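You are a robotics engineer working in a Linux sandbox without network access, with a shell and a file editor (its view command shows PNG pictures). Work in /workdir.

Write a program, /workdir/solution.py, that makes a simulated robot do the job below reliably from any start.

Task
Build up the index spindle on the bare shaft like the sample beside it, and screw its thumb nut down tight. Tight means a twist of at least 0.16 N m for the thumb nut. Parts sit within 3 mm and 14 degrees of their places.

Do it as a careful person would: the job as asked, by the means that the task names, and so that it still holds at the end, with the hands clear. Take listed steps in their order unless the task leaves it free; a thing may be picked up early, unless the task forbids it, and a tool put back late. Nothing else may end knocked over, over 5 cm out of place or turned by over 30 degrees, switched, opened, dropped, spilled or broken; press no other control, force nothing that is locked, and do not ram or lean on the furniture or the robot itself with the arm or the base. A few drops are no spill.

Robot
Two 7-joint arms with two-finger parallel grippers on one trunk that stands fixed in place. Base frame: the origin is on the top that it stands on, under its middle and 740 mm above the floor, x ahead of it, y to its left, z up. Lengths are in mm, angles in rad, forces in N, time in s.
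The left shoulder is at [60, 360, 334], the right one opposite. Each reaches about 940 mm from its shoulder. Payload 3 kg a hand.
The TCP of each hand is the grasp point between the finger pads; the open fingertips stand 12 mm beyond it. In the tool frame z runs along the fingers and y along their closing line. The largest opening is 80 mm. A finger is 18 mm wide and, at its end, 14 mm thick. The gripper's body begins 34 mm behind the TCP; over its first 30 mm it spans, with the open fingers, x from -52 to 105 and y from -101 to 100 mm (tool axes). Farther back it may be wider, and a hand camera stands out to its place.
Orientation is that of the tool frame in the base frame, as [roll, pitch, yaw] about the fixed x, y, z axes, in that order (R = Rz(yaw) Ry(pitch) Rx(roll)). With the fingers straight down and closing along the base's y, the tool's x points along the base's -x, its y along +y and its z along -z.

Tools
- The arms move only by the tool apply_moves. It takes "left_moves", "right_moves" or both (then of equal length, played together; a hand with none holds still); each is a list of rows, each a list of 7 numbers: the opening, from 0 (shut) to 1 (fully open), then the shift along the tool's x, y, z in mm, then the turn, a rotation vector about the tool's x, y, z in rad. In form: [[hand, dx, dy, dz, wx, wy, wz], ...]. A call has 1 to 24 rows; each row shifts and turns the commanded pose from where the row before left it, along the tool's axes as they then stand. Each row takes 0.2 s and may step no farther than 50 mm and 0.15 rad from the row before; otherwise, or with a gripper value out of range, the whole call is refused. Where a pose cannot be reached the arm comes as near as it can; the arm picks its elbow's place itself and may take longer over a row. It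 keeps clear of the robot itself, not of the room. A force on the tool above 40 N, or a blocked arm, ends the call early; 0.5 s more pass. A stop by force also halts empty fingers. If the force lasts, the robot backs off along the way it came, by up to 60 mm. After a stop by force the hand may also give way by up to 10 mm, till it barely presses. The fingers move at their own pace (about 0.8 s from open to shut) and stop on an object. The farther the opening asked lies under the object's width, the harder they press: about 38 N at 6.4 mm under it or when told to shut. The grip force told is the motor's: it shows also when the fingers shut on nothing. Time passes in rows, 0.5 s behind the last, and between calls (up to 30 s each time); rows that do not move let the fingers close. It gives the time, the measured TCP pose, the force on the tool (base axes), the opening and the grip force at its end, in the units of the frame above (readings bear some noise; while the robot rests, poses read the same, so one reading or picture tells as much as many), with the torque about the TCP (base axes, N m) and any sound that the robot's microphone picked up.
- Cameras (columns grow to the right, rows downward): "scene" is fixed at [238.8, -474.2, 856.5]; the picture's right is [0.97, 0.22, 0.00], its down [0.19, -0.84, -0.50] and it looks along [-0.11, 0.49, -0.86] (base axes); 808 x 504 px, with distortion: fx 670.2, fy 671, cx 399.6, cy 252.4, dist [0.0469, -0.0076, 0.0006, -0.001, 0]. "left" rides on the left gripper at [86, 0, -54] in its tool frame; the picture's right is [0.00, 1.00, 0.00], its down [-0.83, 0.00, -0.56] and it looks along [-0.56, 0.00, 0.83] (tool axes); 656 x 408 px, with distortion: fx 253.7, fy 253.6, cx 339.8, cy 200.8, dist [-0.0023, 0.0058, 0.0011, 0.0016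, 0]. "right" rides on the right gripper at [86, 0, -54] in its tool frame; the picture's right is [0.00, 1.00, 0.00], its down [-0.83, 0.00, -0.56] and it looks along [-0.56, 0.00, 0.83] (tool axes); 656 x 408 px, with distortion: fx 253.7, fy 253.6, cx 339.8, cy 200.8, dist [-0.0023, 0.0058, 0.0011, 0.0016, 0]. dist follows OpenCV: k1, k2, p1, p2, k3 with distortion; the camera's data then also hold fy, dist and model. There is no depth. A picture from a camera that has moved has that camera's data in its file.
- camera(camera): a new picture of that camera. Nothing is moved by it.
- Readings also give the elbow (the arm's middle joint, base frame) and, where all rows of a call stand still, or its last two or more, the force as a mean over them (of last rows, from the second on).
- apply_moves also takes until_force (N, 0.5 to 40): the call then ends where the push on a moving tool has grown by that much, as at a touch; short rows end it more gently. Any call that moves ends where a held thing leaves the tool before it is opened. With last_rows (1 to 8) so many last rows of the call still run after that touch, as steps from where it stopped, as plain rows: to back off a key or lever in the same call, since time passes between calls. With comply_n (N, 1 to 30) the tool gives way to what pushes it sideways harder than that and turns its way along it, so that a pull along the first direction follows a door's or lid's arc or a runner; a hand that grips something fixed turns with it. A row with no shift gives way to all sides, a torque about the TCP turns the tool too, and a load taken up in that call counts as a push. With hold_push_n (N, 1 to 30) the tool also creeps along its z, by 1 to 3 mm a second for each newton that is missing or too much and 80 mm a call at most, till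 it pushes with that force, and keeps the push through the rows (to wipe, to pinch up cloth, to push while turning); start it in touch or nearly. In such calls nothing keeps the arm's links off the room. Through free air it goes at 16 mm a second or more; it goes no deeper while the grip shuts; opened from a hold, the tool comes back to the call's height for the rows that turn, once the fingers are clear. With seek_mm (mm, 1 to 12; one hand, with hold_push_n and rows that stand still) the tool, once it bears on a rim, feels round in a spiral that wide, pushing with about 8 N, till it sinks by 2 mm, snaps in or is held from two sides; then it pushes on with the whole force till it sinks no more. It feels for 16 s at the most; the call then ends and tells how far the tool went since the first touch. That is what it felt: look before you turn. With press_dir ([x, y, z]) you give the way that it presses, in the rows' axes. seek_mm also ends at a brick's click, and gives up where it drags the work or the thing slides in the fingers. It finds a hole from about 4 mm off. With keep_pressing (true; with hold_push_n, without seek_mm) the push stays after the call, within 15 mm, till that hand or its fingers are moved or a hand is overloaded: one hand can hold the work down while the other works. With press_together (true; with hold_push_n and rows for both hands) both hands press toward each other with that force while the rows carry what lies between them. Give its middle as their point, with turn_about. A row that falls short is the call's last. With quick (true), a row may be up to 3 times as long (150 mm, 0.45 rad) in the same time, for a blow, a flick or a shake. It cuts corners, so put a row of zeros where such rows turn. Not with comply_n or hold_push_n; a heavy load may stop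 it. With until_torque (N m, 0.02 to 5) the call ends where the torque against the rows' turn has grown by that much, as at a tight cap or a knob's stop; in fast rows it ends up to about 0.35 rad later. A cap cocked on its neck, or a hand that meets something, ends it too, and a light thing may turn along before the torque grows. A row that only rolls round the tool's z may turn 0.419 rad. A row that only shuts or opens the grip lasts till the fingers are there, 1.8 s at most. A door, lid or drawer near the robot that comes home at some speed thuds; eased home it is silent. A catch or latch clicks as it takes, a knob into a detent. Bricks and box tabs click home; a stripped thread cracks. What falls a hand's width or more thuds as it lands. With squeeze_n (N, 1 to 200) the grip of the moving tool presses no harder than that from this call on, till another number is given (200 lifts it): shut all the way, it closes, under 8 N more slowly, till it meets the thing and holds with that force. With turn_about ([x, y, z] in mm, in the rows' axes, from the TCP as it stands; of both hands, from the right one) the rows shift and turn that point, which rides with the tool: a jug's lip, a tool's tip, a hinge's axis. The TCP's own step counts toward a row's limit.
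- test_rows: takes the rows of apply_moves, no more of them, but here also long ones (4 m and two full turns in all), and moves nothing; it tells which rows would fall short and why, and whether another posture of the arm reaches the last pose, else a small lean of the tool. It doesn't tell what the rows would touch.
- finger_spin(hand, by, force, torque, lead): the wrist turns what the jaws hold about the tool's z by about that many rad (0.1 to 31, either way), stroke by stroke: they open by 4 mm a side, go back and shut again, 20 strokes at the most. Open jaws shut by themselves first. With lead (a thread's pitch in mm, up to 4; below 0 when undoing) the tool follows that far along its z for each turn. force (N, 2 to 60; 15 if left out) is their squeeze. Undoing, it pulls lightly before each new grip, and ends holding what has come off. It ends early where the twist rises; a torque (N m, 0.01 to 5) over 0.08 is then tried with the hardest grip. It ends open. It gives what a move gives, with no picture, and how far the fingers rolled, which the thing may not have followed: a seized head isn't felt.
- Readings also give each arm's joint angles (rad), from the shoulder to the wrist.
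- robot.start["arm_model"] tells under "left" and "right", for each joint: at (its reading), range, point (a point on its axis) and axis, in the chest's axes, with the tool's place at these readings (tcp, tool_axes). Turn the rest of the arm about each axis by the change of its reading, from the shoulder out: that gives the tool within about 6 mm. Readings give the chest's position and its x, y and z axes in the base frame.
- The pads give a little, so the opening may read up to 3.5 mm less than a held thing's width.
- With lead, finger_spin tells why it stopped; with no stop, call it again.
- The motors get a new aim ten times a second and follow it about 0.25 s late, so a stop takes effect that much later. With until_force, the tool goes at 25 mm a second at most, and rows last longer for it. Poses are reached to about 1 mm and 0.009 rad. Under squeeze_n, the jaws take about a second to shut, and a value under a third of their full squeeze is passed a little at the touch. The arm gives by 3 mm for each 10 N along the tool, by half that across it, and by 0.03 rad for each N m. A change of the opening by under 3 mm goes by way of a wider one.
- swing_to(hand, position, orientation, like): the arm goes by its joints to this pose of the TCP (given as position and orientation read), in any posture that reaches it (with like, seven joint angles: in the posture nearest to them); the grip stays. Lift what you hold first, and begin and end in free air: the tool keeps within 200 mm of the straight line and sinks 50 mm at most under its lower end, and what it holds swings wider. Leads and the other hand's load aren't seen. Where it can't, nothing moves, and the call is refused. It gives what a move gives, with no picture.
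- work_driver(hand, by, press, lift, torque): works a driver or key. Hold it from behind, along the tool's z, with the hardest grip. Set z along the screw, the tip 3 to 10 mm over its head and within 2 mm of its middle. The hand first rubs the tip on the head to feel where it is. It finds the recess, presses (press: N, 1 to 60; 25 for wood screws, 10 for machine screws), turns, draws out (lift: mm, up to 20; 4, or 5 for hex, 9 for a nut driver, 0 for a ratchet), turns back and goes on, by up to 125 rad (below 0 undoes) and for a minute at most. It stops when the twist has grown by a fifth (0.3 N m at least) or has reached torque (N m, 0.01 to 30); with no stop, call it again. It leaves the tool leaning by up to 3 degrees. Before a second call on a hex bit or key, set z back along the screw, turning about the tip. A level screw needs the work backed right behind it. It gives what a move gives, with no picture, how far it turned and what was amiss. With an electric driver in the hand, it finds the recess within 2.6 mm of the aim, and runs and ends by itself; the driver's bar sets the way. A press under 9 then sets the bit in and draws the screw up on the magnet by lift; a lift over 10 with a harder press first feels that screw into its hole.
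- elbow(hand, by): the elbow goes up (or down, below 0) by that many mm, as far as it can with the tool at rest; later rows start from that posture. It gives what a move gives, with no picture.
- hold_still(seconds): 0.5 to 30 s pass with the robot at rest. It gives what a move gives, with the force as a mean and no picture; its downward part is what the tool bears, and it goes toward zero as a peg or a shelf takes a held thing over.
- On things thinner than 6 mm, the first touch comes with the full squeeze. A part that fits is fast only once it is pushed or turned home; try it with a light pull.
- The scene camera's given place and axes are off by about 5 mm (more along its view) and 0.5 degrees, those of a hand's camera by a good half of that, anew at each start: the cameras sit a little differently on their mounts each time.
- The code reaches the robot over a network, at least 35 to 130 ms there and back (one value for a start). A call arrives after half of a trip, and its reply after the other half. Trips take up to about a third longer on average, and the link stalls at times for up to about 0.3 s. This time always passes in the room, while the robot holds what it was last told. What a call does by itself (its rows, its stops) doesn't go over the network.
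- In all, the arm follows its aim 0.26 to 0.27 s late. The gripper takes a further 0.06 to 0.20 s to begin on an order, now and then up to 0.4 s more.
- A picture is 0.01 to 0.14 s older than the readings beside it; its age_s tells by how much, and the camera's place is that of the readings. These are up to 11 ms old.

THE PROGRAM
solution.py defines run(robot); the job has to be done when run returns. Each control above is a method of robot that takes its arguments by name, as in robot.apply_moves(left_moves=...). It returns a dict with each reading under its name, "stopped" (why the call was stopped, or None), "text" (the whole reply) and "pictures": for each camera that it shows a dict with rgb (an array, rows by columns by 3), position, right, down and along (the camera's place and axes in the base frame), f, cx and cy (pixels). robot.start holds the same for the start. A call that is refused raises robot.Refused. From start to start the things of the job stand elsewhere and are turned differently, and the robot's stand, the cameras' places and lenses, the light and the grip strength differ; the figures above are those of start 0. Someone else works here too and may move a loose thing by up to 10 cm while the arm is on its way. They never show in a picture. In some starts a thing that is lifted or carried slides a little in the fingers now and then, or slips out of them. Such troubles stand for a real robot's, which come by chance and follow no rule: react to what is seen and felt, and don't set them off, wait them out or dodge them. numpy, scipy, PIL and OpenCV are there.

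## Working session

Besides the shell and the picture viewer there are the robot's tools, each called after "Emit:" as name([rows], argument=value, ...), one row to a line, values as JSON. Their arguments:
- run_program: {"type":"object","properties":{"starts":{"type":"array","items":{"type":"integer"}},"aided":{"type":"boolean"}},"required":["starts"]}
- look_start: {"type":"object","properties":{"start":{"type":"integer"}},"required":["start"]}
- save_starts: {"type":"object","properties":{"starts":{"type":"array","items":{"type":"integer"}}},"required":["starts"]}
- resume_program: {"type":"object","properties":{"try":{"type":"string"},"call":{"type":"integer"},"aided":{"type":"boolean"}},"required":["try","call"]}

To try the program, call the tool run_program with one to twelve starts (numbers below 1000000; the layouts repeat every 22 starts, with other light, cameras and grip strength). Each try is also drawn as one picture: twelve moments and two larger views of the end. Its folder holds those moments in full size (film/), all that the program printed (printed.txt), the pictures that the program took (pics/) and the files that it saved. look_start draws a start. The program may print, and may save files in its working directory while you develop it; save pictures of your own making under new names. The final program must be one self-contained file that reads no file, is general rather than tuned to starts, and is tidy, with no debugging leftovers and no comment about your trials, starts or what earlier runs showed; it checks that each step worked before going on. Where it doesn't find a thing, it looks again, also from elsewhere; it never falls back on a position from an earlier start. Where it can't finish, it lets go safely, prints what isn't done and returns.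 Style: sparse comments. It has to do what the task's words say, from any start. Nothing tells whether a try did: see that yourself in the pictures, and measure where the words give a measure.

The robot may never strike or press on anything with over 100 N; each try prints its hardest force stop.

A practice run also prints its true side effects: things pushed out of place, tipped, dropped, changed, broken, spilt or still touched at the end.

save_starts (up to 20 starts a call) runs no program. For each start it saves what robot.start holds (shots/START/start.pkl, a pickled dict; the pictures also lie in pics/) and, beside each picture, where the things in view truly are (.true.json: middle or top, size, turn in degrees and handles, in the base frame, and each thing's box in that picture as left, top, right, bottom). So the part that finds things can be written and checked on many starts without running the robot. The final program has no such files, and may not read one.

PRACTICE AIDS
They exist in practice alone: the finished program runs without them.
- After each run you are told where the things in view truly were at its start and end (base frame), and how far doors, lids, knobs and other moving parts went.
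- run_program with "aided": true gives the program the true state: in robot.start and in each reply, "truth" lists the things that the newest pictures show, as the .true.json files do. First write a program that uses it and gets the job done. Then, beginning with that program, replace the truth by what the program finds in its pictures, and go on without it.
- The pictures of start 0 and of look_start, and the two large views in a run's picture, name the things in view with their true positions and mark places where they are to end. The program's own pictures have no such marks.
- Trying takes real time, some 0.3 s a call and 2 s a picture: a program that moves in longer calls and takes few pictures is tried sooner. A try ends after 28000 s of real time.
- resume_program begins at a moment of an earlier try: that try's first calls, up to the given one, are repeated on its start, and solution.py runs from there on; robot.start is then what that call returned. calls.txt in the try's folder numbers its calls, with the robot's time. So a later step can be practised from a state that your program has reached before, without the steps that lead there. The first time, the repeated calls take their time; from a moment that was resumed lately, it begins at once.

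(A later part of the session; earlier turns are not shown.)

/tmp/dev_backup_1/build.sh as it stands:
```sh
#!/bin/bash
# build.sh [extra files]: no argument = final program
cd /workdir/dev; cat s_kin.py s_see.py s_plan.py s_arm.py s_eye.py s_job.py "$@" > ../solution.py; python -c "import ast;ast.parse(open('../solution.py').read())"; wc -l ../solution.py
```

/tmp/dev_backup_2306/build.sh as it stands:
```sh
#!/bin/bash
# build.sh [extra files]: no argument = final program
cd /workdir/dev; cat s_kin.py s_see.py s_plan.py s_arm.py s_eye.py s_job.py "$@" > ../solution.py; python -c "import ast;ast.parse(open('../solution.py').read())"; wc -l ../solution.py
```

```bash
cd /workdir/dev && cat s_arm.py && cat d_log.py
```

```text
# ---------------------------------------------------------------- moving

NEAR = 130.0


class Stuck(Exception):
    """The job can't go on."""


class Arms:
    """The robot's controls and its latest readings."""

    def __init__(self, robot, bench):
        self.robot, self.bench, self.readings = robot, bench, dict(robot.start)
        self.opening = {hand: 80.0 for hand in HANDS}
        self.hand = "right"  # the one at work

    def call(self, control, **arguments):
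        reply = getattr(self.robot, control)(**arguments)
        self.readings.update(reply)
        return reply

    def read(self, hand, name):
        return np.array(self.readings[f"{hand}_{name}"], float)

    def joints(self, hand):
        return self.read(hand, "joint angles")

    def pose(self, hand):
        return self.read(hand, "position"), Rotation.from_euler("xyz", self.read(hand, "orientation")).as_matrix()

    def miss(self, hand, pose):
        p, R = self.pose(hand)
        return np.linalg.norm(p - pose[0]) + 50 * np.linalg.norm(rotvec(R.T @ pose[1]))

    def rows(self, hand, poses):
        return [[self.opening[hand] / 80, *(A.T @ (b - a)).tolist(), *rotvec(A.T @ B).tolist()]
                for (a, A), (b, B) in zip(poses, poses[1:])]

    def can_follow(self, hand, poses):
        rows = self.rows(hand, [self.pose(hand)] + poses)
        return "fall short" not in self.robot.test_rows(**{f"{hand}_moves": rows})["text"]

    def move(self, hand, pose, step=25.0, **options):
        """Goes straight to the pose; false if it was stopped or fell short."""
        rows = self.rows(hand, trace([self.pose(hand), pose], step))
        for n in range(0, len(rows), 24):
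            if self.call("apply_moves", **{f"{hand}_moves": rows[n:n + 24]}, **options)["stopped"]:
                return False
        return self.miss(hand, pose) < 6

    def roll(self, hand, angle, step, sink=0.0, **options):
        """Goes forward by `sink` and then turns about the tool's z; false if it was stopped."""
        n, opening = int(np.ceil(abs(angle) / step)), self.opening[hand] / 80
        rows = [[opening, 0, 0, sink, 0, 0, 0]] * (sink > 0) + [[opening, 0, 0, 0, 0, 0, angle / n]] * n
        return not self.call("apply_moves", **{f"{hand}_moves": rows}, **options)["stopped"]

    def grip(self, hand, opening, squeeze=200, **options):
        self.opening[hand] = opening = float(min(opening, 80))
        self.call("apply_moves", **{f"{hand}_moves": [[opening / 80, 0, 0, 0, 0, 0, 0]] * 3}, squeeze_n=squeeze, **options)
        return self.read(hand, "grip_width")

    def swing(self, space, q):
        """Goes by the joints to a posture, or else straight to its pose if that way is free."""
        hand, now = space.hand, self.joints(space.hand)
        p, R = tool_pose(hand, q)
        try:
            stopped = self.call("swing_to", hand=hand, position=p.tolist(), like=q.tolist(),
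                                orientation=Rotation.from_matrix(R).as_euler("xyz").tolist())["stopped"]
        except self.robot.Refused:
            free = joint_distance(now, q) < NEAR or rate(space, [self.pose(hand), (p, R)], now[None])[2][0] > 0
            stopped = not (free and self.move(hand, (p, R)))
        return not stopped and joint_distance(self.joints(hand), q) < NEAR

    def space(self, hand):
        return Space(hand, self.joints(OTHER[hand]), self.bench.wall, self.bench.things(), self.opening[hand])

    def travel(self, hand, goal):
        """Brings an empty hand to a posture, or at least to its pose, round everything that is known."""
        space = self.space(hand)
        for stride, margin in ((500, 22), (250, 22), (250, 15), (120, 15)):
            path = plan_path(space, self.joints(hand), goal, self.bench.rng, margin)
            if path is None:
                continue
            stops = [q for a, b in zip(path, path[1:]) for q in np.linspace(a, b, int(joint_distance(a, b) / stride) + 2)[1:]]
            if all(self.swing(space, q) for q in stops) or self.miss(hand, tool_pose(hand, goal)) < 6:
                return True
        return False

    def make_way(self, hand):
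        """Parks the other arm, so that this one can work."""
        if not (is_parked(self.joints(OTHER[hand])) or self.travel(OTHER[hand], PARK)):
            raise Stuck(f"the {OTHER[hand]} arm didn't get out of the way")
        self.hand = hand

    def visit(self, hand, poses):
        """Brings an empty hand to that one of the poses which is near and roomy."""
        q = np.concatenate([plain_postures(hand, *pose) for pose in poses])
        room = self.bench.space(hand, self.opening[hand]).travel_room(q) if len(q) else np.empty(0)
        order = np.argsort(500 * twist(q) + joint_distance(q, self.joints(hand)) - 30 * np.minimum(room, 30))
        order = order[room[order] > 10]
        if len(order):
            self.make_way(hand)
        return any(self.travel(hand, q[k]) for k in order[:16:15])


# ================= dev logging (not in the final program)
import pickle, time, traceback, sys
np.set_printoptions(suppress=True, precision=1, linewidth=200)
DEV = dict(T={}, n=0, job=None, tag='', seen=set(), trace=[])
def log(*a): print('%.0f' % DEV['job'].arms.readings['time_s'], *a)
def note(*a): DEV['trace'].append(' '.join(map(str, ('%.1f' % DEV['job'].arms.readings['time_s'],) + a))); open('trace.txt', 'a').write(DEV['trace'][-1] + '\n')
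def truth(part):
    t = DEV['T'].get(part.name.split()[-1])
    if not t: return None
    c = np.array(t['centre'], float); a = np.radians(t['yaw'] - 90)
    if t['tilt'] < 8:
        if part.name == 'flag': c[:2] += 8 * np.array([np.cos(a), np.sin(a)])
        c[2] -= round(part.shape.height) / 2
    return c, a, t['tilt']
def versus(part, pose):
    t = truth(part)
    if pose is None: return 'None' + ('' if t is None else ' true %s t%d' % (t[0], t[2]))
    s = '%s t%.0f y%.0f' % (pose[0], np.degrees(np.arccos(np.clip(pose[1][2, 2], -1, 1))), np.degrees(np.arctan2(pose[1][1, 0], pose[1][0, 0])))
    return s if t is None else s + ' err %s y%.0f T%d' % (pose[0] - t[0], part.shape.keyed * np.degrees(wrap(np.arctan2(pose[1][1, 0], pose[1][0, 0]) - t[1])), t[2])
def patch(cls, name):
    def deco(f):
        old = getattr(cls, name); setattr(cls, name, lambda self, *a, **k: f(lambda: old(self, *a, **k), self, *a, **k))
    return deco
class Spy:
    def __init__(self, robot): self.r, self.start, self.Refused = robot, robot.start, robot.Refused
    def __getattr__(self, name):
        def f(**k):
            try: o = getattr(self.r, name)(**k)
            except self.r.Refused as e: note('REFUSED', name, str(e)[:300]); raise
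            for t in o.get('truth', []): DEV['T'][t['name'].split()[-1]] = t
            if name == 'camera': DEV['pic'] = o['pictures'][k['camera']]; DEV['seen'] = {t['name'].split()[-1] for t in o.get('truth', [])}
            if name == 'test_rows' and 'fall short' in o['text']: note('TEST', o['text'][-400:])
            if o.get('stopped') or o.get('sound'): note(name, 'stopped:', o.get('stopped'), 'sound:', o.get('sound'))
            return o
        return f
@patch(Eyes, 'look')
def _(go, self, hand):
    v = go(); p = dict(DEV['pic']); p['rgb'] = cv2.imencode('.png', p['rgb'])[1]; b = self.bench
    f = sys._getframe(); names = []
    while f: names.append(f.f_code.co_name); f = f.f_back
    tag = next(n for n in names[1:] if n in ('calibrate', 'survey', 'find', 'approach', 'take', 'set_down', 'inspect', 'deliver', 'tighten', 'experiment'))
    pickle.dump(dict(pic=p, cam=hand, T=dict(DEV['T']), seen=DEV['seen'], mount=(v.mount.position, v.mount.axes, v.mount.error), spindle=b.spindle, sample=b.sample, wall=b.wall, part=DEV['tag'],
                     parts={q.name: (q.pose, q.fitted) for q in b.parts}, st={k: x for k, x in self.arms.readings.items() if k not in ('pictures', 'arm_model')}), open('p%03d_%s_%s.pkl' % (DEV['n'], DEV['tag'], tag), 'wb'))
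    note('look', DEV['n'], tag, hand, v.tool[0]); DEV['n'] += 1
    return v
@patch(Eyes, 'survey')
def _(go, self):
    go(); b = self.bench; log('survey', b.spindle[:2], '%.1f' % np.degrees(b.spindle[2]), b.sample[:2], b.wall, ''.join(p.name[0] for p in b.parts), 'missing', [p.name for p in b.parts if p.pose is None])
    for p in b.parts: note(' ', p.name, versus(p, p.pose))
@patch(Eyes, 'read_sample')
def _(go, self, views):
    r = go()
    if not r: log(' SAMPLE UNCLEAR', self.bench.sample, len(views))
    return r
@patch(Eyes, 'calibrate')
def _(go, self, hand, *a):
    r = go(); note('cal', hand, len(r), self.bench.spindle[:2].round(2).tolist(), self.mounts[hand].error * [1, 1, 1, 1e3, 1e3, 1e3]); return r
@patch(Eyes, 'recognise')
def _(go, self, part, view, spot, tipped):
    r = go()
    if tipped: note('   rec', part.name, '%.2f' % r[0], versus(part, r[1]))
    return r
@patch(Eyes, 'notice')
def _(go, self, part, views, tipped=False):
    old = part.pose; r = go()
    if tipped: note('  notice', part.name, r, versus(part, part.pose))
    if r and old and np.linalg.norm(old[0] - part.pose[0]) > 10 and (tipped or DEV['tag']) and sys._getframe(2).f_code.co_name != 'set_down': log(' moved', part.name, old[0], versus(part, part.pose))
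    return r
@patch(Eyes, 'notice_on_shaft')
def _(go, self, part, view):
    r = go(); note('  on shaft', part.name, r, versus(part, part.pose), '%.2f' % part.shape.clearness([view], part.pose) if r else '')
    if r and not self.bench.is_home(part): log(' HIGH', versus(part, part.pose))
    return r
@patch(Eyes, 'check_spindle')
def _(go, self, view):
    r = go(); b = self.bench.spindle; note('  spindle', r, len(screw_pixels(view, b, 3)), b[:2].round(2).tolist(), '%.1f' % np.degrees(b[2]), DEV['T'].get('base', {}).get('centre'), DEV['T'].get('base', {}).get('yaw')); return r
@patch(Eyes, 'find')
def _(go, self, part, hand):
    n = DEV['n']
    try: go()
    finally: log(' FIND', part.name, DEV['n'] - n, 'views', versus(part, part.pose))
@patch(Eyes, 'in_hand')
def _(go, self, part, view, held):
    r = go(); note('  in hand', versus(part, compose(view.tool, r)))
    if r[0] is not held[0]: log(' slid', r[0] - held[0], versus(part, compose(view.tool, r)))
    return r
@patch(Bench, 'plan')
def _(go, self, part, joints):
    t = time.process_time(); p = go()
    note('plan', part.name, versus(part, part.pose), p and '%s m%.0f p%.2f %s' % (p.hand, p.merit, np.arcsin(p.grasp.axes[2, 0]), ('aside', 'stage', 'direct')[p.goal]), '%.0fs' % (time.process_time() - t))
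    if p is None: log(' NO PLAN', versus(part, part.pose))
    return p
@patch(Part, 'rule_out')
def _(go, self, plan):
    f = sys._getframe(2); log(' RULED OUT', self.name, f.f_code.co_name, f.f_lineno, DEV['job'].arms.readings['stopped']); return go()
@patch(Arms, 'travel')
def _(go, self, hand, goal):
    r = go()
    if not r: log(' TRAVEL FAILED', hand, self.joints(hand).round(2).tolist(), goal.round(2).tolist())
    return r
@patch(Job, 'fit')
def _(go, self, part):
    DEV['tag'] = part.name.split()[-1]; go(); note('FITTED', part.name, versus(part, part.pose))
@patch(Job, 'take')
def _(go, self, part, plan):
    r = go(); a = self.arms; note(' take', r and versus(part, compose(a.pose(plan.hand), r)), 'w', a.read(plan.hand, 'grip_width')); return r
@patch(Job, 'carry')
def _(go, self, hand, pose, step=20., **k):
    try: r = go()
    except Slipped: log(' SLIPPED at', self.arms.pose(hand)[0], self.arms.read(hand, 'grip_width')); raise
    if k or not r: note('   carry', r, k, self.arms.pose(hand)[0], 'short', self.arms.pose(hand)[0] - pose[0], 'F', self.arms.read(hand, 'ft_force'), self.arms.read(hand, 'torque').round(2).tolist())
    DEV['tries'] = DEV.get('tries', 0) + (step == 1.2)
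    return r
@patch(Job, 'thread')
def _(go, self, part, hand, held):
    DEV['tries'] = 0; r = go()
    if DEV['tries'] > 1 or not r: log(' thread', part.name, r, 'tries', DEV['tries'])
    return r
@patch(Job, 'start_nut')
def _(go, self, part, hand, held):
    DEV['tries'] = 0; DEV['seeks'] = 0; r = go()
    if DEV['seeks'] or not r: log(' start nut', r, 'tries', DEV['tries'], 'seeks', DEV['seeks'])
    return r
@patch(Job, 'pull_tight')
def _(go, self, hand, nut):
    DEV['tw'] = []; r = go(); log(' twists', r, DEV['tw'][2:], 'grip', self.arms.read(hand, 'finger_force')); return r
@patch(Job, 'set_down')
def _(go, self, part, plan, held, down):
    was = part.upright; go(); (note if was and part.pose and part.upright else log)(' set down', part.name, versus(part, part.pose))
@patch(Arms, 'call')
def _(go, self, control, **k):
    o = go()
    DEV['seeks'] = DEV.get('seeks', 0) + ('seek_mm' in k); DEV.setdefault('tw', []).append(round(float(self.read(self.hand, 'torque')[2]), 2))
    if control == 'finger_spin': note(' spin', self.pose(k['hand'])[0], o.get('fingers rolled'), o.get('strokes'), self.joints(k['hand']).round(2).tolist(), self.read(k['hand'], 'torque').round(3).tolist(), o['text'].split('chest axes')[-1][70:400].replace('\n', ' | '))
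    return o
@patch(Arms, 'roll')
def _(go, self, hand, angle, step, sink=0., **k):
    r = go()
    if angle > 1 or not r: note('  roll', r, self.pose(hand)[0], 'yaw %.2f' % yaw_of(self.pose(hand)[1]), self.joints(hand).round(2).tolist(), self.read(hand, 'ft_force'), self.read(hand, 'torque').round(2).tolist(), self.read(hand, 'grip_width'), self.read(hand, 'finger_force'))
    DEV['strokes'] = DEV.get('strokes', 0) + (angle > 1); return r
@patch(Job, 'spin')
def _(go, self, hand, nut):
    DEV['strokes'] = 0; r = go(); log(' spin', hand, r, DEV['strokes'], 'strokes', self.arms.read(hand, 'torque')[2].round(2)); return r
@patch(Eyes, 'find_spindle')
def _(go, self, hand):
    log(' FIND SPINDLE'); go(); log(' spindle at', self.bench.spindle)
@patch(Job, 'tighten')
def _(go, self, nut):
    go(); log('TIGHT', versus(nut, nut.pose))
@patch(Job, '__init__')
def _(go, self, robot):
    go(); DEV['job'] = self
plain_run = run
def run(robot):
    try: plain_run(Spy(robot))
    except Exception: traceback.print_exc(file=sys.stdout)
```

```bash
cd /workdir/dev && cat s_eye.py
```

```text
# ---------------------------------------------------------------- looking

CLEAR = 0.58
AROUND = np.radians(np.arange(0, 360, 30))


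def viewing_poses(x, y, distance, pitch, yaws=AROUND):
    """Tool poses from which the hand's camera looks at a point of the bench."""
    return [((x, y, 0) - R @ (CAMERA_AT + distance * CAMERA_ALONG), R) for R in (tool_axes(yaw, pitch) for yaw in yaws)]


def colour_share(part, view, pose):
    pixels = view.pixels(part.cloud(pose))[None]
    return sample(view.shows(part.colour), pixels).sum() / (sample(view.free, pixels).sum() + 5)


def fit_of(part, views, pose, blur=0):
    return part.shape.score(views, pose[0][None], pose[1][None], blur)[0]


class Eyes:
    """Takes pictures with the hands' cameras and enters what they show in the model of the bench."""

    def __init__(self, arms, bench):
        self.arms, self.bench, self.mounts, self.calibrated = arms, bench, {}, set()

    def look(self, hand):
        self.arms.call("hold_still", seconds=0.5)
        picture, tool = self.arms.robot.camera(camera=hand)["pictures"][hand], self.arms.pose(hand)
        mount = self.mounts.setdefault(hand, Mount.given(picture, tool))
        return View(picture, mount, tool, self.arms.read(hand, "grip_width"))

    def look_from(self, hand, *choices):
        """A view from one pose of each choice that the hand gets to."""
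        return [self.look(hand) for poses in choices if self.arms.visit(hand, poses)]

    def survey(self):
        """Finds the wall, the spindle, the sample and the parts in plain sight."""
        bench, views = self.bench, [self.look(hand) for hand in HANDS]
        bench.wall = find_wall(views) or bench.wall
        for hand, pitch in (("right", 0.45), ("left", 0.25), ("right", 0.1)):
            views = self.look_from(hand, *(viewing_poses(210, y, 340, pitch) for y in (-170, 0, 190)))
            plates = find_plates(views) if views else []
            if len(plates) == 2:
                break
        else:
            raise Stuck("the spindle and its sample weren't found")
        bench.spindle, bench.sample = sorted(plates, key=lambda plate: sum(
            colour_share(part, view, part.seated(plate)) for part in bench.parts if part.colour != "grey" for view in views))
        views += self.calibrate(hand, views)
        bench.wall = find_wall(views) or bench.wall
        for yaws in (AROUND, AROUND[:6], AROUND[6:], AROUND[3:9]):
            views += self.look_from(hand, [pose for distance in (240, 300, 360) for pose in viewing_poses(*bench.sample[:2], distance, 0, yaws)])
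            if self.read_sample(views):
                break
        else:
            raise Stuck("the sample's order couldn't be made out")
        for part in bench.parts:
            self.notice(part, views)

    def calibrate(self, hand, earlier=()):
        """Looks at the spindle's screws from all sides, which corrects both its place and the camera's mount."""
        views = []
        self.arms.grip(hand, 80)
        for first in (0.0, 0.8, 0.4):
            views += self.look_from(hand, *([((*self.bench.spindle[:2], 0) + z * UP, tool_axes(first + n * np.pi / 2 + aside, pitch))
                                             for aside in (-0.5, 0, 0.5) for pitch in (0, 0.25)]
                                            for n, z in enumerate((150, 260, 150, 260))))
            place = adjust([*earlier, *views], self.bench.spindle, 9, self.mounts[hand])
            if place is not None:
                self.bench.move_spindle(place)
                self.calibrated.add(hand)
                return views
        raise Stuck("the screws of the spindle's base weren't seen well enough")

    def read_sample(self, views):
        """Puts the parts in the order in which they sit on the sample; false if that doesn't show clearly."""
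        bench, (*sleeves, nut) = self.bench, self.bench.parts
        rough = next((plate for plate in find_plates(views) if np.linalg.norm(plate[:2] - bench.sample[:2]) < 40), bench.sample)
        place = adjust(views, rough, 5)
        bench.sample = rough if place is None else place

        def likeness(order):
            poses = [(part, part.seated(bench.sample)) for part in stack(order)]
            return sum(fit_of(part, views, pose, 1) + 50 * sum(colour_share(part, view, pose) for view in views) for part, pose in poses)

        likenesses = {order: likeness(order) for order in permutations(sleeves)}
        second, best = sorted(likenesses, key=likenesses.get)[-2:]
        bench.parts = stack([*best, nut])
        return likenesses[best] > max(likenesses[second] + 80, 300)

    def check_spindle(self, view):
        """Corrects the spindle's place, also if it has been pushed; false if its screws don't show."""
        old = self.bench.spindle
        place = adjust([view], old, 4)
        if place is None:
            near = [plate for plate in find_plates([view]) if np.linalg.norm(plate[:2] - old[:2]) < 130]
            place = adjust([view], near[0], 4) if near else adjust([view], old, 12)
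        if place is not None:
            self.bench.move_spindle(np.array([*place[:2], old[2] + wrap(2 * (place[2] - old[2])) / 2]))
        return place is not None

    def find_spindle(self, hand):
        """Looks at the spindle from farther off, till its place is known again."""
        for distance, pitch in product((260, 340), (0.45, 0.1)):
            if any(map(self.check_spindle, self.look_from(hand, viewing_poses(*self.bench.spindle[:2], distance, pitch)))):
                return
        raise Stuck("the spindle is no longer in sight")

    def spots(self, part, view):
        mask = view.shows(part.colour) | view.free * (view.rgb.min(2) > 235)
        for cloud in self.bench.lookalikes(part):
            view.cover(mask, cloud)
        return [spot for spot in spots_of(view, mask, part.shape.size) if spot[0] < self.bench.wall]

    def rested(self, part, view, pose):
        """The pose moved along the line of sight till the part rests on what is under it."""
        at, R = pose
        if abs(R[2, 2]) > 0.985:
            R = turned(np.cross(R[:, 2], np.sign(R[2, 2]) * UP)) @ R
        if part.reversible and R[2, 2] < 0:
            at, R = at + R[:, 2] * part.shape.height, R @ rot(0, np.pi)
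        cloud, eye = part.cloud((at, R)), view.camera()[0]
        lowest = cloud[np.argmin(cloud[:, 2])]
        level = min(self.bench.levels(cloud.mean(0)), key=lambda z: abs(z - lowest[2]))
        return part.shape.refine([view], (at + (eye - at) * (level - lowest[2]) / (eye[2] - at[2]), R), UPRIGHT, (2, 1.5) + (1,) * 5)

    def recognise(self, part, view, spot, tipped):
        """How clearly the part shows round the spot, and its pose."""
        search = partial(part.shape.search, [view], spot, self.bench.levels(spot), self.bench.rng)
        pose = search(False)
        if tipped:
            other = self.rested(part, view, search(True))
            doubt = 1.25 if 0.2 < other[1][2, 2] or -0.98 < other[1][2, 2] < -0.2 else 1.05
            pose = other if other[1][2, 2] < 0.99 and fit_of(part, [view], other) > doubt * fit_of(part, [view], pose) else pose
        return self.credit(part, view, pose), pose

    def confirm(self, part, view):
        """Like recognise, for a part that may still lie as it was last seen; it needn't show as clearly then."""
        at, R = part.pose
        pose = self.rested(part, view, part.shape.best([view], at[None], R[None], UPRIGHT if part.upright else ANY_WAY, 2, 1))
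        return self.credit(part, view, pose) + 0.15 * (not part.upright and pose[1][:, 2] @ R[:, 2] > 0.98), pose

    def credit(self, part, view, pose):
        likely = self.bench.has_room(part, pose) and colour_share(part, view, pose) > 0.15
        return likely * part.shape.clearness([view], pose)

    def notice(self, part, views, tipped=False):
        """Enters the part's pose if it lies loose in one of the views, upright or (with `tipped`) in any way."""
        found = [self.recognise(part, view, spot, tipped and np.linalg.norm(spot - view.camera()[0]) < 400)
                 for view in views for spot in self.spots(part, view)]
        found += [self.confirm(part, view) for view in views if part.pose and (tipped or not part.upright)]
        clearness, pose = max(found, key=lambda sighting: sighting[0], default=(0, None))
        if clearness > CLEAR:
            part.pose = pose
        return clearness > CLEAR

    def notice_on_shaft(self, part, view):
        """Enters the part's pose if it shows on the shaft: snug on it, or else hanging loosely round the thread."""
        (x, y, flat), turns = self.bench.spindle, np.arange(0, 2 * np.pi, 0.2) if part.shape.keyed else [0.0]
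        z, turn = np.array(list(product(np.arange(part.seat - 3, TIP + 1), turns))).T
        at, R = (x, y, 0) + np.outer(z, UP), rot(2, flat + turn)
        for spread in (np.diag([0, 0, 2, 0, 0, 0.1])[[2, 5]], np.diag([1, 1, 1, 0.1, 0.1, 0.1])):
            pose = part.shape.best([view], at, R, spread, 1, 4)
            near = np.linalg.norm(pose[0][:2] - (x, y)) < 5 and pose[0][2] > part.seat - 4
            if near and part.shape.clearness([view], pose) > 0.36 and colour_share(part, view, pose) > 0.25:
                part.pose = pose
                return True
        return False

    def inspect(self, part, hand):
        """Looks down on the spindle; true if the part is where it belongs."""
        view, part.pose = self.look(hand), None
        if not self.check_spindle(view):
            self.find_spindle(hand)
        return self.notice_on_shaft(part, view) and self.bench.is_home(part)

    def find(self, part, hand):
        """Looks for a part, first near the hand and then all over the bench."""
        bench, here = self.bench, self.arms.pose(hand)[0][:2]
        targets = sorted(product((40, 180, 320), (-270, -90, 90, 270)), key=lambda target: np.linalg.norm(target - here))
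        stations = [(here, 280, 0.45), (bench.spindle[:2], 230, 0.0)] + [(target, 260, 0.45) for target in targets]
        stations += [(target, 220, 0.0) for target in targets]
        for target, distance, pitch in stations:
            for looking in (hand, OTHER[hand]):
                views = self.look_from(looking, viewing_poses(*target, distance, pitch))
                if views:
                    hand = looking
                    break
            if any(self.notice(part, [view], True) or self.notice_on_shaft(part, view) for view in views):
                return
        raise Stuck(f"the {part.name} wasn't found")

    def in_grip(self, part, view):
        """The pose in the tool's frame of a part that has just been gripped where it lay."""
        known, seen = (relative(view.tool, pose) for pose in (part.pose, part.shape.refine([view], part.pose, UPRIGHT)))
        at, R = seen if abs(seen[0][0] - known[0][0]) > 3 else known
        return at - (0, (at + R[:, 2] * part.shape.height / 2)[1], 0), R

    def in_hand(self, part, view, held):
        """How the part sits in the fingers by now: only turned a little, unless it has clearly slid."""
        before = compose(view.tool, held)
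        freedoms = np.array([[*4 * UP, 0, 0, 0], [0, 0, 0, *0.06 * view.tool[1][:, 1]], [0, 0, 0, *0.06 * before[1][:, 2]]])
        now = part.shape.refine([view], before, freedoms, (4, 3, 3, 2, 2, 1.5, 1.2, 1, 1, 1, 1))
        turn = rotvec(before[1].T @ now[1])
        if abs(now[0][2] - before[0][2]) + 20 * np.hypot(*turn[:2]) > 2.5:
            return relative(view.tool, now)
        return held[0], held[1] @ rot(2, turn[2])
```

```bash
cd /workdir/dev && cat s_plan.py
```

```text
def trace(poses, step=20.0, turn=0.12):
    """Evenly spaced poses along the straight legs between the given ones."""
    out = [poses[0]]
    for (a, A), (b, B) in zip(poses, poses[1:]):
        w = rotvec(A.T @ B)
        n = int(max(np.linalg.norm(b - a) / step, np.linalg.norm(w) / turn)) + 1
        out += [(a + (b - a) * t, A @ turned(w * t)) for t in np.arange(1, n + 1) / n]
    return out


def plain_postures(hand, p, R):
    """Solutions that don't twist the upper arm or the wrist round or reach behind the post, thinned out."""
    q = postures(hand, p, R, 0.017)
    elbow, wrist = (forward(hand, q)[1][j] * (1, SIDE[hand], 1) for j in (2, 4))
    in_front = (wrist[:, 1] > 0) | (np.cross(elbow, wrist)[:, 2] < 0)
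    q = q[in_front & (abs(q[:, 2]) < 2.4) & (abs(q[:, 4]) < 2.1) & (q[:, 0] > -1.0) & (limit_room(q) > 0.04)]
    return q[np.unique(np.round(q[:, [0, 2, 4]] / 0.2), axis=0, return_index=True)[1]]


def twist(q):
    return np.maximum(abs(q[:, 2]) - 1.2, 0) + np.maximum(abs(q[:, 4]) - 1.0, 0)


def is_parked(q):
    return joint_distance(q, PARK) < 200


AMPLE = 20.0


def rate(space, poses, q=None, merit=AMPLE, least=1.0):
    """Follows the poses from the postures q (by default from all). Gives the first and last joints and
    the merit, about the least room in mm, which is -inf for the postures that don't come up to `least`."""
    poses = trace(poses)
    hand_room = space.hand_room(*map(np.array, zip(*poses))).min()
    if q is None:
        q = plain_postures(space.hand, *poses[0]) if 2 * hand_room >= least else np.empty((0, 7))
    first, q = q, q.copy()
    merit = np.minimum(merit, np.full(len(q), 2 * hand_room))
    for pose in poses:
        merit[merit < least] = -np.inf
        alive = np.isfinite(merit)
        if not alive.any():
            break
        j = follow(space.hand, q[alive], *pose, 2)
        pace, q[alive] = abs(j - q[alive]).max(1), j
        merit[alive] = np.minimum.reduce([merit[alive], space.arm_room(j), 140 * limit_room(j) - 3, 22 - 6 * twist(j), 30 - 60 * pace])
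    return first, q, np.where(merit < least, -np.inf, merit)


# ---------------------------------------------------------------- the things

TIP, SHOULDER_TOP, COLLAR_TOP = 112.0, 97.0, 36.0
BASE_HALF, BASE_TOP = (40.0, 50.0), 20.0
HOVER, CARRY = 50.0, TIP + 14
PALM_LIMIT = TIP - 29
LABEL = np.array(list(product((39.0, 43.0), (-47.0, 47.0), (0.0, 32.0))))  # on the sample's base
PITCH, NUT_OPENING, STROKE = 1.25, 42.0, 2.4
ASIDE, STAGE, SHAFT = range(3)  # where a part is taken: to a clear spot as it lies, to one upright, or onto the shaft


@dataclass(eq=False)
class Part:
    name: str
    colour: str
    shape: Shape
    tips: float  # how far the fingertips stay above the underside
    reversible: bool = False
    seat: float = 0.0
    pose: tuple = None  # at the middle of the underside; None while it isn't known where the part is
    fitted: bool = False
    set_downs: int = 0
    failed: tuple = ()  # the places, hands and tool axes with which it couldn't be taken
    doubted: bool = False

    @property
    def centre(self):
        return self.pose[0] + self.pose[1][:, 2] * self.shape.height / 2

    @property
    def upright(self):
        return self.pose[1][2, 2] > 0.99

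    @property
    def flat(self):
        return np.arctan2(self.pose[1][1, 0], self.pose[1][0, 0])

    def cloud(self, pose=None):
        at, R = pose or self.pose
        return at + self.shape.cloud @ R.T

    def rule_out(self, plan):
        self.failed += ((self.centre, plan.hand, plan.grasp.axes),)

    def has_failed(self, hand, grasp):
        return any(hand == h and np.trace(R.T @ grasp.axes) > 2.9 and np.linalg.norm(at - self.centre) < 10 for at, h, R in self.failed)

    def seated(self, plate):
        return np.array([*plate[:2], self.seat]), rot(2, plate[2])

    def posts(self, pose=None):
        at, R = pose or self.pose
        if R[2, 2] > 0.99:
            sectors = [(r, min(spread, np.pi / 2), top) for r, _, top, spread in self.shape.solids]
            return [(*(at - r * np.cos(spread) * R[:, 0])[:2], r * np.sin(spread), at[2] + top + 1) for r, spread, top in sectors]
        cloud = self.cloud(pose)
        middle = (cloud.min(0) + cloud.max(0))[:2] / 2
        return [(*middle, np.linalg.norm(cloud[:, :2] - middle, axis=1).max(), cloud[:, 2].max())]


def spindle_parts():
    whole = np.pi
    return [Part("pulley", "grey", Shape([(19.2, 0, 20, whole)], 6.2, 4.8, waist=1.8), 7.0, reversible=True),
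            Part("disc", "grey", Shape([(12, 0, 13.8, whole), (27.5, 0, 1.6, whole)], 6.2, 4.8, (19.5, 25, 1.15)), 4.5),
            Part("spacer", "blue", Shape([(11.1, 0, 14, whole)], 6.25), 3.0, reversible=True),
            Part("flag", "red", Shape([(12, 0, 13.8, whole), (27.8, 0, 1.5, whole / 3)], 6.2, 4.8), 4.5),
            Part("thumb nut", "yellow", Shape([(13.95, 4, 14, whole), (8, 0, 4, whole)], 4.35), 3.0)]


def stack(parts):
    """Gives the parts their seats on the shaft in this order, from the bottom up."""
    for n, part in enumerate(parts):
        part.seat = COLLAR_TOP + sum(round(below.shape.height) for below in parts[:n])
    return list(parts)


def backed(pose, by=HOVER):
    return pose[0] - by * pose[1][:, 2], pose[1]


def at_height(pose, z):
    return np.array([*pose[0][:2], z]), pose[1]


def yaw_of(R):
    return np.arctan2(-R[0, 1], R[1, 1])


@dataclass(eq=False)
class Grasp:
    axes: np.ndarray
    offset: np.ndarray  # of the TCP from the part's centre
    width: float
    slant: float = 1.0  # the way in: 0 from straight above, 1 along the fingers

    @classmethod
    def upright(cls, part, R, shift=0.0, rise=0.0, slant=1.0):
        offset = shift * R[:, 0] - 6 * R[:, 2]
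        offset[2] = part.tips + rise - part.shape.height / 2 - 12 * R[2, 2] + 9 * abs(R[2, 0])
        return cls(R, offset, 2 * part.shape.solids[0][0], slant)

    @classmethod
    def around(cls, part, R, across, deep):
        """A grasp with the axes R on whatever of the part lies between the fingers."""
        y = cls(R, -R @ (across, 0, deep), 0).between_fingers(part)[1]
        return cls(R, -R @ (across, -(y.min() + y.max()) / 2, deep), np.ptp(y))

    @classmethod
    def aligned(cls, part, R, across, deep):
        """The same, with the axes turned so that the fingers close along the part's axis or square to it."""
        along = (R[:, 1] @ part.pose[1][:, 2]) * part.pose[1][:, 2]
        closing = along if along @ along > 0.5 else R[:, 1] - along
        side = np.cross(closing, R[:, 2])
        return cls.around(part, np.stack([v / np.linalg.norm(v) for v in (side, closing, np.cross(side, closing))], 1), across, deep)

    @property
    def opening(self):
        return self.width + 16

    @property
    def pitch(self):
        return np.arcsin(self.axes[2, 0])

    def way_out(self, part):
        """The poses at the part, hovering over it and at carrying height."""
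        p, R = part.centre + self.offset, self.axes
        out = -R[:, 2] * [self.slant, self.slant, 1]
        hover = p + HOVER * out / np.linalg.norm(out), R
        hang = p[2] - part.pose[0][2] if part.upright else 40
        return [(p, R), hover, at_height(hover, max(CARRY + hang, hover[0][2]))]

    def held(self, part):
        return relative((part.centre + self.offset, self.axes), part.pose)

    def between_fingers(self, part):
        """The tool coordinates of those points of the part that the closing fingers may meet."""
        at, R = self.held(part)
        points = at[:, None] + R @ part.shape.skin.T
        return points[:, (abs(points[0]) < 10.3) & (points[2] < 13.3)]

    def bite(self, part):
        """How far within the pads' rims the part is touched from both sides."""
        x, y, z = self.between_fingers(part)
        near, far = y < y.min() + 0.1, y > y.max() - 0.1
        facing = (np.hypot(x[near, None] - x[far], z[near, None] - z[far]) < 2).any(1)
        return np.max(8.5 - np.maximum(abs(x), abs(z - 3.5))[near][facing], initial=-2) if z.min() > -30 else -2

    def tip_height(self, part):
        R = self.axes
        return (part.centre + self.offset)[2] + 12 * R[2, 2] - 9 * abs(R[2, 0]) - (self.width / 2 + 22) * abs(R[2, 1])

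    def following(self, part, before):
        """This grasp for a part that was thought to lie at another pose; None if the two differ much."""
        old, new = before[1][:, 2], part.pose[1][:, 2]
        shift = np.linalg.norm(part.centre - before[0] - old * part.shape.height / 2)
        new = new * (np.sign(old @ new) if part.reversible else 1)
        tilt = turned(np.cross(old, new))
        return replace(self, axes=tilt @ self.axes, offset=tilt @ self.offset) if shift < 15 and old @ new > 0.98 else None


class RoughGrasp(Grasp):
    """A grasp askew to the part, which may turn between the fingers as they shut."""

    def bite(self, part):
        x, _, z = -self.offset @ self.axes
        return 6 - max(abs(x), abs(z - 3.5)) if self.between_fingers(part)[2].min() > -30 else -2


def release_height(part, held, pitch):
    """The TCP's height at which a held part touches the bench, or else the least that the hand needs."""
    up = tool_axes(0, pitch)[2]
    return max(-(part.cloud(held) @ up).min(), 3 + (HAND_BODY[:, 3] - HAND_BODY[:, :3] @ up).max())


def righting(part, held):
    """The tool's pitch at which a held part is best let go, and the margin (rad) with which it then falls upright.
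    A part that is upside down is first only laid on its side, unless a wide rim comes down first."""
    axis = held[1][:, 2]
    wanted = (np.arctan2(axis[0], -axis[2]) + 1.15) % (np.pi if part.reversible else 2 * np.pi) - 1.15
    steady = 1.25 if (part.shape.cloud @ (tool_axes(0, wanted - 1.2)[2] @ held[1])).min() < -25 else 0.85
    pitch = np.clip(wanted, -0.55, np.clip(wanted - steady + 0.35, 0.8, 1.42))
    if abs(axis[1]) > 0.5:
        return pitch, -1.0
    if part.pose[1][2, 2] < -0.9 and steady < 1:
        pitch = wanted - 1.72
        return pitch, 0.05 * (part.shape.solids[0][0] + 6 - drop_height(part, held, pitch))
    return pitch, steady - abs(wanted - pitch)


def drop_height(part, held, pitch):
    """How high the middle of a held part is when it is let go."""
    return release_height(part, held, pitch) + tool_axes(0, pitch)[2] @ (held[0] + held[1][:, 2] * part.shape.height / 2)


@dataclass
class Plan:
    merit: float
    hand: str
    grasp: Grasp
    goal: int
    joints: np.ndarray  # at carrying height over the part
    over: tuple
    down: tuple


class Bench:
    """What is known of the work place, and the ways that follow from it."""

    def __init__(self, wall):
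        self.parts, self.wall = stack(spindle_parts()), wall
        self.rng = np.random.default_rng(0)
        self.spindle = self.sample = None  # x, y and the way that the shaft's flat faces

    def things(self, without=None, shaft=True):
        if self.spindle is None:
            return [(200, 0, 0, TIP + 10, (250, 450))]
        (x, y, yaw), (u, v, way) = self.spindle, self.sample
        things = [(x, y, 0, BASE_TOP + 1, BASE_HALF, yaw), (x, y, 18, COLLAR_TOP), (u, v, 1, BASE_TOP + 4, BASE_HALF, way)]
        things += [(*placed(LABEL, self.sample).mean(0)[:2], 0, LABEL[-1, 2], np.ptp(LABEL[:, :2], axis=0) / 2, way)]
        things += [(*screw[:2], 3.5, screw[2]) for screw in placed(SCREWS, self.spindle)] + [(x, y, 6, TIP)] * shaft
        things += [(*axis, r + 2.5, top + 2) for part in self.parts for *axis, r, top in part.posts(part.seated(self.sample))]
        return things + [post for part in self.parts if part.pose and part is not without for post in part.posts()]

    def move_spindle(self, place):
        """Enters the spindle's place, taking along what is on it."""
        old, new = ((np.array([x, y, 0]), rot(2, flat)) for x, y, flat in (self.spindle, place))
        for part in self.parts:
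            if part.pose and self.on_shaft(part):
                part.pose = compose(new, relative(old, part.pose))
        self.spindle = place

    def space(self, hand, opening, without=None, shaft=True):
        return Space(hand, PARK, self.wall, self.things(without, shaft), opening)

    def on_shaft(self, part):
        return np.linalg.norm(part.pose[0][:2] - self.spindle[:2]) < 10

    def is_home(self, part):
        """Whether the part is on its seat; the nut only has to rest on its thread."""
        top = TIP - 3 if part.seat > SHOULDER_TOP else part.seat + 2.5
        return self.on_shaft(part) and part.upright and part.seat - 4 < part.pose[0][2] < top

    def levels(self, spot):
        """The heights on which a part may rest round this spot."""
        return [0.0] + [BASE_TOP for x, y, yaw in (self.spindle, self.sample) if to_post(spot, x, y, 0, TIP, BASE_HALF, yaw) < 15]

    def has_room(self, part, pose):
        """Whether a loose part could lie at this pose."""
        cloud = part.cloud(pose)
        solids = FEET[:1] + [(x, y, 70, z) for x, y, z in SHOULDER.values()]
        solids += [post for x, y, yaw in (self.spindle, self.sample) for post in ((x, y, 0, BASE_TOP, BASE_HALF, yaw), (x, y, 18, COLLAR_TOP))]
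        borne = cloud[:, 2].min() < 5 or len(self.levels(cloud.mean(0))) > 1
        return borne and cloud[:, 0].max() < self.wall + 12 and min(to_post(cloud, *solid).min() for solid in solids) > -6

    def lookalikes(self, part):
        """Point clouds of the other things that may have the part's colour."""
        drums = [(0, 0, 53, 0, 66)] + [(*plate[:2], *size) for plate in (self.spindle, self.sample)
                                       for size in ((20, BASE_TOP, COLLAR_TOP), (8, COLLAR_TOP, TIP))]
        angles = np.arange(12) * np.pi / 6
        clouds = [np.vstack([ring(r, z, angles) for z in heights]) + (x, y, 0) for x, y, r, *heights in drums]
        clouds += [placed(LABEL, self.sample)] + [other.cloud(other.seated(self.sample)) for other in self.parts]
        return clouds + [other.cloud() for other in self.parts if other.fitted or other.pose and other is not part and other.colour == part.colour]

    def free_spots(self, part):
        """A few clear places in the open part of the bench between the spindle and the wall, the best first."""
        middle = np.array([(self.spindle[0] + self.wall) / 2 - 20, 0, 0])
        spots = middle + np.mgrid[-80:41:20, -200:201:20, :1].reshape(3, -1).T
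        clear = np.minimum.reduce([to_post(spots, *thing) for thing in self.things(part)])
        cost = np.linalg.norm(spots - middle, axis=1) + 8 * np.maximum((70 if part.upright else 100) - clear, 0)
        cost += 8 * np.maximum(125 - np.linalg.norm(spots[:, :2] - self.spindle[:2], axis=1), 0)
        chosen = []
        for k in np.argsort(cost):
            if len(chosen) < 5 and clear[k] > 45 and all(np.linalg.norm(spots[k] - spot) > 55 for spot in chosen):
                chosen.append(spots[k])
        return chosen

    def onto_shaft(self, part, held, flat):
        """The tool's poses over the shaft and at its lowest, for the held part upright and facing `flat`."""
        R = rot(2, flat) @ held[1].T
        pose = (*self.spindle[:2], 0) - R @ held[0], R
        return at_height(pose, pose[0][2] + CARRY), at_height(pose, max(pose[0][2] + part.seat, PALM_LIMIT))

    def endings(self, part, grasp, goal):
        """The ways (over, down) in which a part taken with this grasp may be brought to its goal."""
        held, yaw = grasp.held(part), yaw_of(grasp.axes)
        needed = [self.spindle[2] - part.flat] if part.shape.keyed and part.upright else []
        if goal == SHAFT:
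            return [self.onto_shaft(part, held, part.flat + turn) for turn in needed or (0.0, 1.4, -1.4)]
        if goal == STAGE:
            pitch = righting(part, held)[0]
            turns = needed + [0.0, 0.7, -0.7, 1.4, -1.4] + ([] if part.upright else [2.1, -2.1, 2.8, -2.8])
        else:
            pitch, turns = grasp.pitch, self.rng.permutation([0.7, -0.7, 1.4, -1.4, 2.1, -2.1, 2.8, -2.8])
        heights = grasp.way_out(part)[2][0][2], release_height(part, held, pitch)
        return [[(spot + z * UP, tool_axes(yaw + turn, pitch)) for z in heights] for spot, turn in product(self.free_spots(part), turns)]

    def ways(self, part, hand, grasp, goal, least, q=None):
        """The plans for taking the part with this grasp, from above or from the hovering postures q."""
        space = self.space(hand, grasp.opening, part, shaft=not self.on_shaft(part))
        at, hover, up = grasp.way_out(part)
        first, last, merit = rate(space, [up] * (q is None) + [hover, at, hover, up], q, least=least)
        if not np.isfinite(merit).any():
            return
        ending = self.space(hand, grasp.opening, part, shaft=goal != SHAFT)
        for over, down in self.endings(part, grasp, goal):
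            if 2 * ending.hand_room(*down) < least:
                continue
            _, joints, total = rate(space, [up, over], last, merit, least)
            total = rate(ending, [over, down, backed(down)], joints, total, least)[2]
            for k in np.flatnonzero(np.isfinite(total)):
                yield Plan(total[k], hand, grasp, goal, first[k], over, down)
            least = max(least, total.max() + 1.5)
            if least > merit.max():
                return

    def usual_grasps(self, part, joints):
        """The options (cost, hand, grasp, goal) for an upright part."""
        options, on_shaft = [], self.on_shaft(part)
        pitches = (0.0,) if on_shaft else (0.0, 0.25, -0.25, 0.5, -0.45)
        for hand, pitch, yaw in product(HANDS, pitches, np.radians(np.arange(0, 360, 10))):
            grasp = Grasp.upright(part, tool_axes(yaw, pitch))
            cost = 20 * abs(pitch) + 3 * is_parked(joints[hand]) - 0.2 * np.trace(tool_pose(hand, joints[hand])[1].T @ grasp.axes)
            options.append((cost + 10 + 8 * part.set_downs, hand, grasp, STAGE))
            if 0 <= pitch < 0.3 and not on_shaft:
                options.append((cost, hand, grasp, SHAFT))
        return options

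    def hand_room(self, part, grasps):
        """For many grasps, the hand's room at the part and on its way up."""
        space = self.space("right", max(grasp.opening for grasp in grasps), part)
        room = np.array([2 * grasp.tip_height(part) - 3 for grasp in grasps])
        for leg in range(3):
            hopeful = np.flatnonzero(room > -3)
            for chunk in np.array_split(hopeful, len(hopeful) // 500 + 1) if len(hopeful) else ():
                poses = zip(*(grasps[k].way_out(part)[leg] for k in chunk))
                room[chunk] = np.minimum(room[chunk], space.hand_room(*map(np.array, poses)))
        return room

    def breed(self, part, make, low, high, drawback=lambda grasp: 0.0):
        """The best grasp of each direction and its cost, bred from random ones. `make` takes the tool's
        axes and more numbers, which lie between low and high."""
        low, high = np.array([-np.pi, -0.6, *low]), np.array([np.pi, 1.05, *high])
        draws = self.rng.uniform(low, high, (2000, len(low)))
        for spread in (0.25, 0.15, 0.08, 0.04, 0):
            grasps = [make(tool_axes(*draw[:2]), *draw[2:]) for draw in draws]
            room, bite = self.hand_room(part, grasps), np.array([grasp.bite(part) for grasp in grasps])
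            costs = 6 * np.maximum(3 - bite, 0) + 6 * np.maximum(1 - room, 0) - 0.7 * bite - 2 * np.minimum(room, 5)
            costs += [drawback(grasp) for grasp in grasps]
            order, directions = np.argsort(costs), np.round([(yaw_of(grasp.axes), grasp.pitch) for grasp in grasps] / np.array(0.15))
            kept = order[np.sort(np.unique(directions[order], axis=0, return_index=True)[1])[:120]]
            steps = self.rng.normal(size=(8 * len(kept), len(low))) * spread * np.r_[0.4, 0.4, (high - low)[2:]]
            draws = np.vstack([draws[kept], np.clip(np.repeat(draws[kept], 8, 0) + steps, low, high)])
        return [(costs[k], grasps[k]) for k in kept if room[k] > 0.5 and bite[k] > 2.3]

    def tight_grasps(self, part):
        """Options for an upright part in a narrow place."""
        bred = self.breed(part, partial(Grasp.upright, part), [-9, 0, 0], [9, 6, 2])
        return [(cost, hand, grasp, STAGE) for cost, grasp in bred for hand in HANDS]

    def tipped_grasps(self, part, goal, make):
        """Options for a part that isn't upright."""
        def drawback(grasp):
            pitch, margin = righting(part, grasp.held(part))
            falling = 30 * max(0.3 - margin, 0) - 3 * margin + 0.3 * drop_height(part, grasp.held(part), pitch)
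            return 40 * abs(grasp.axes[2, 1]) + 3 * abs(grasp.pitch) + (goal == STAGE) * falling

        bred = self.breed(part, partial(make, part), [-8, 0], [8, 14], drawback)
        return [(cost, hand, grasp, goal) for cost, grasp in bred for hand in HANDS
                if abs(grasp.axes[2, 1]) < 0.15 and (goal == ASIDE or righting(part, grasp.held(part))[1] > 0)]

    def choose(self, part, joints, options, enough):
        """The plan with the best merit for its cost; the search ends once no more than `enough` can be won."""
        best, best_score = None, -np.inf
        for cost, hand, grasp, goal in sorted(options, key=lambda option: option[0]):
            least = max(1.0, best_score + cost + 1.5)
            if least > enough:
                break
            if not part.has_failed(hand, grasp):
                for plan in self.ways(part, hand, grasp, goal, least):
                    score = plan.merit - cost - 0.0005 * joint_distance(plan.joints, joints[hand])
                    if score > best_score:
                        best, best_score = plan, score
        return best

    def plan(self, part, joints):
        """A good way to take the part, near the arms' present joints if possible, or None."""
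        if not part.upright:
            kinds = (STAGE, Grasp.aligned), (ASIDE, Grasp.aligned), (ASIDE, RoughGrasp.around)
            return next(filter(None, (self.choose(part, joints, self.tipped_grasps(part, *kind), 6) for kind in kinds)), None)
        plans = [self.choose(part, joints, self.usual_grasps(part, joints), AMPLE)]
        if not (plans[0] and plans[0].merit > 6 or self.on_shaft(part)):
            plans.append(self.choose(part, joints, self.tight_grasps(part), 9))
        return max(filter(None, plans), key=lambda plan: plan.merit, default=None)

    def spinning_postures(self, spot, joints):
        """Hands and joints for hovering over the nut, to go down round it and roll back by a stroke; the best first."""
        options = []
        for hand, yaw in product(HANDS, np.arange(12) * np.pi / 6):
            poses = [(spot + z * UP, tool_axes(yaw + share * STROKE)) for z, share in ((50, 0), (0, 0), (0, 0.5), (0, 1))]
            q, _, merit = rate(self.space(hand, NUT_OPENING, self.parts[-1], shaft=False), poses)
            costs = 6 * abs(q[:, 2]) + 20 * q[:, 3] + 3 * is_parked(joints[hand]) - 3 * np.cos(yaw + STROKE / 2) - merit
            options += [(costs[k], hand, q[k]) for k in np.argsort(costs)[:1] if merit[k] > 0]
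        return [option[1:] for option in sorted(options, key=lambda option: option[0])]
```

```bash
cd /workdir/dev && ./build.sh d_log.py
```

```text
1798 ../solution.py
```

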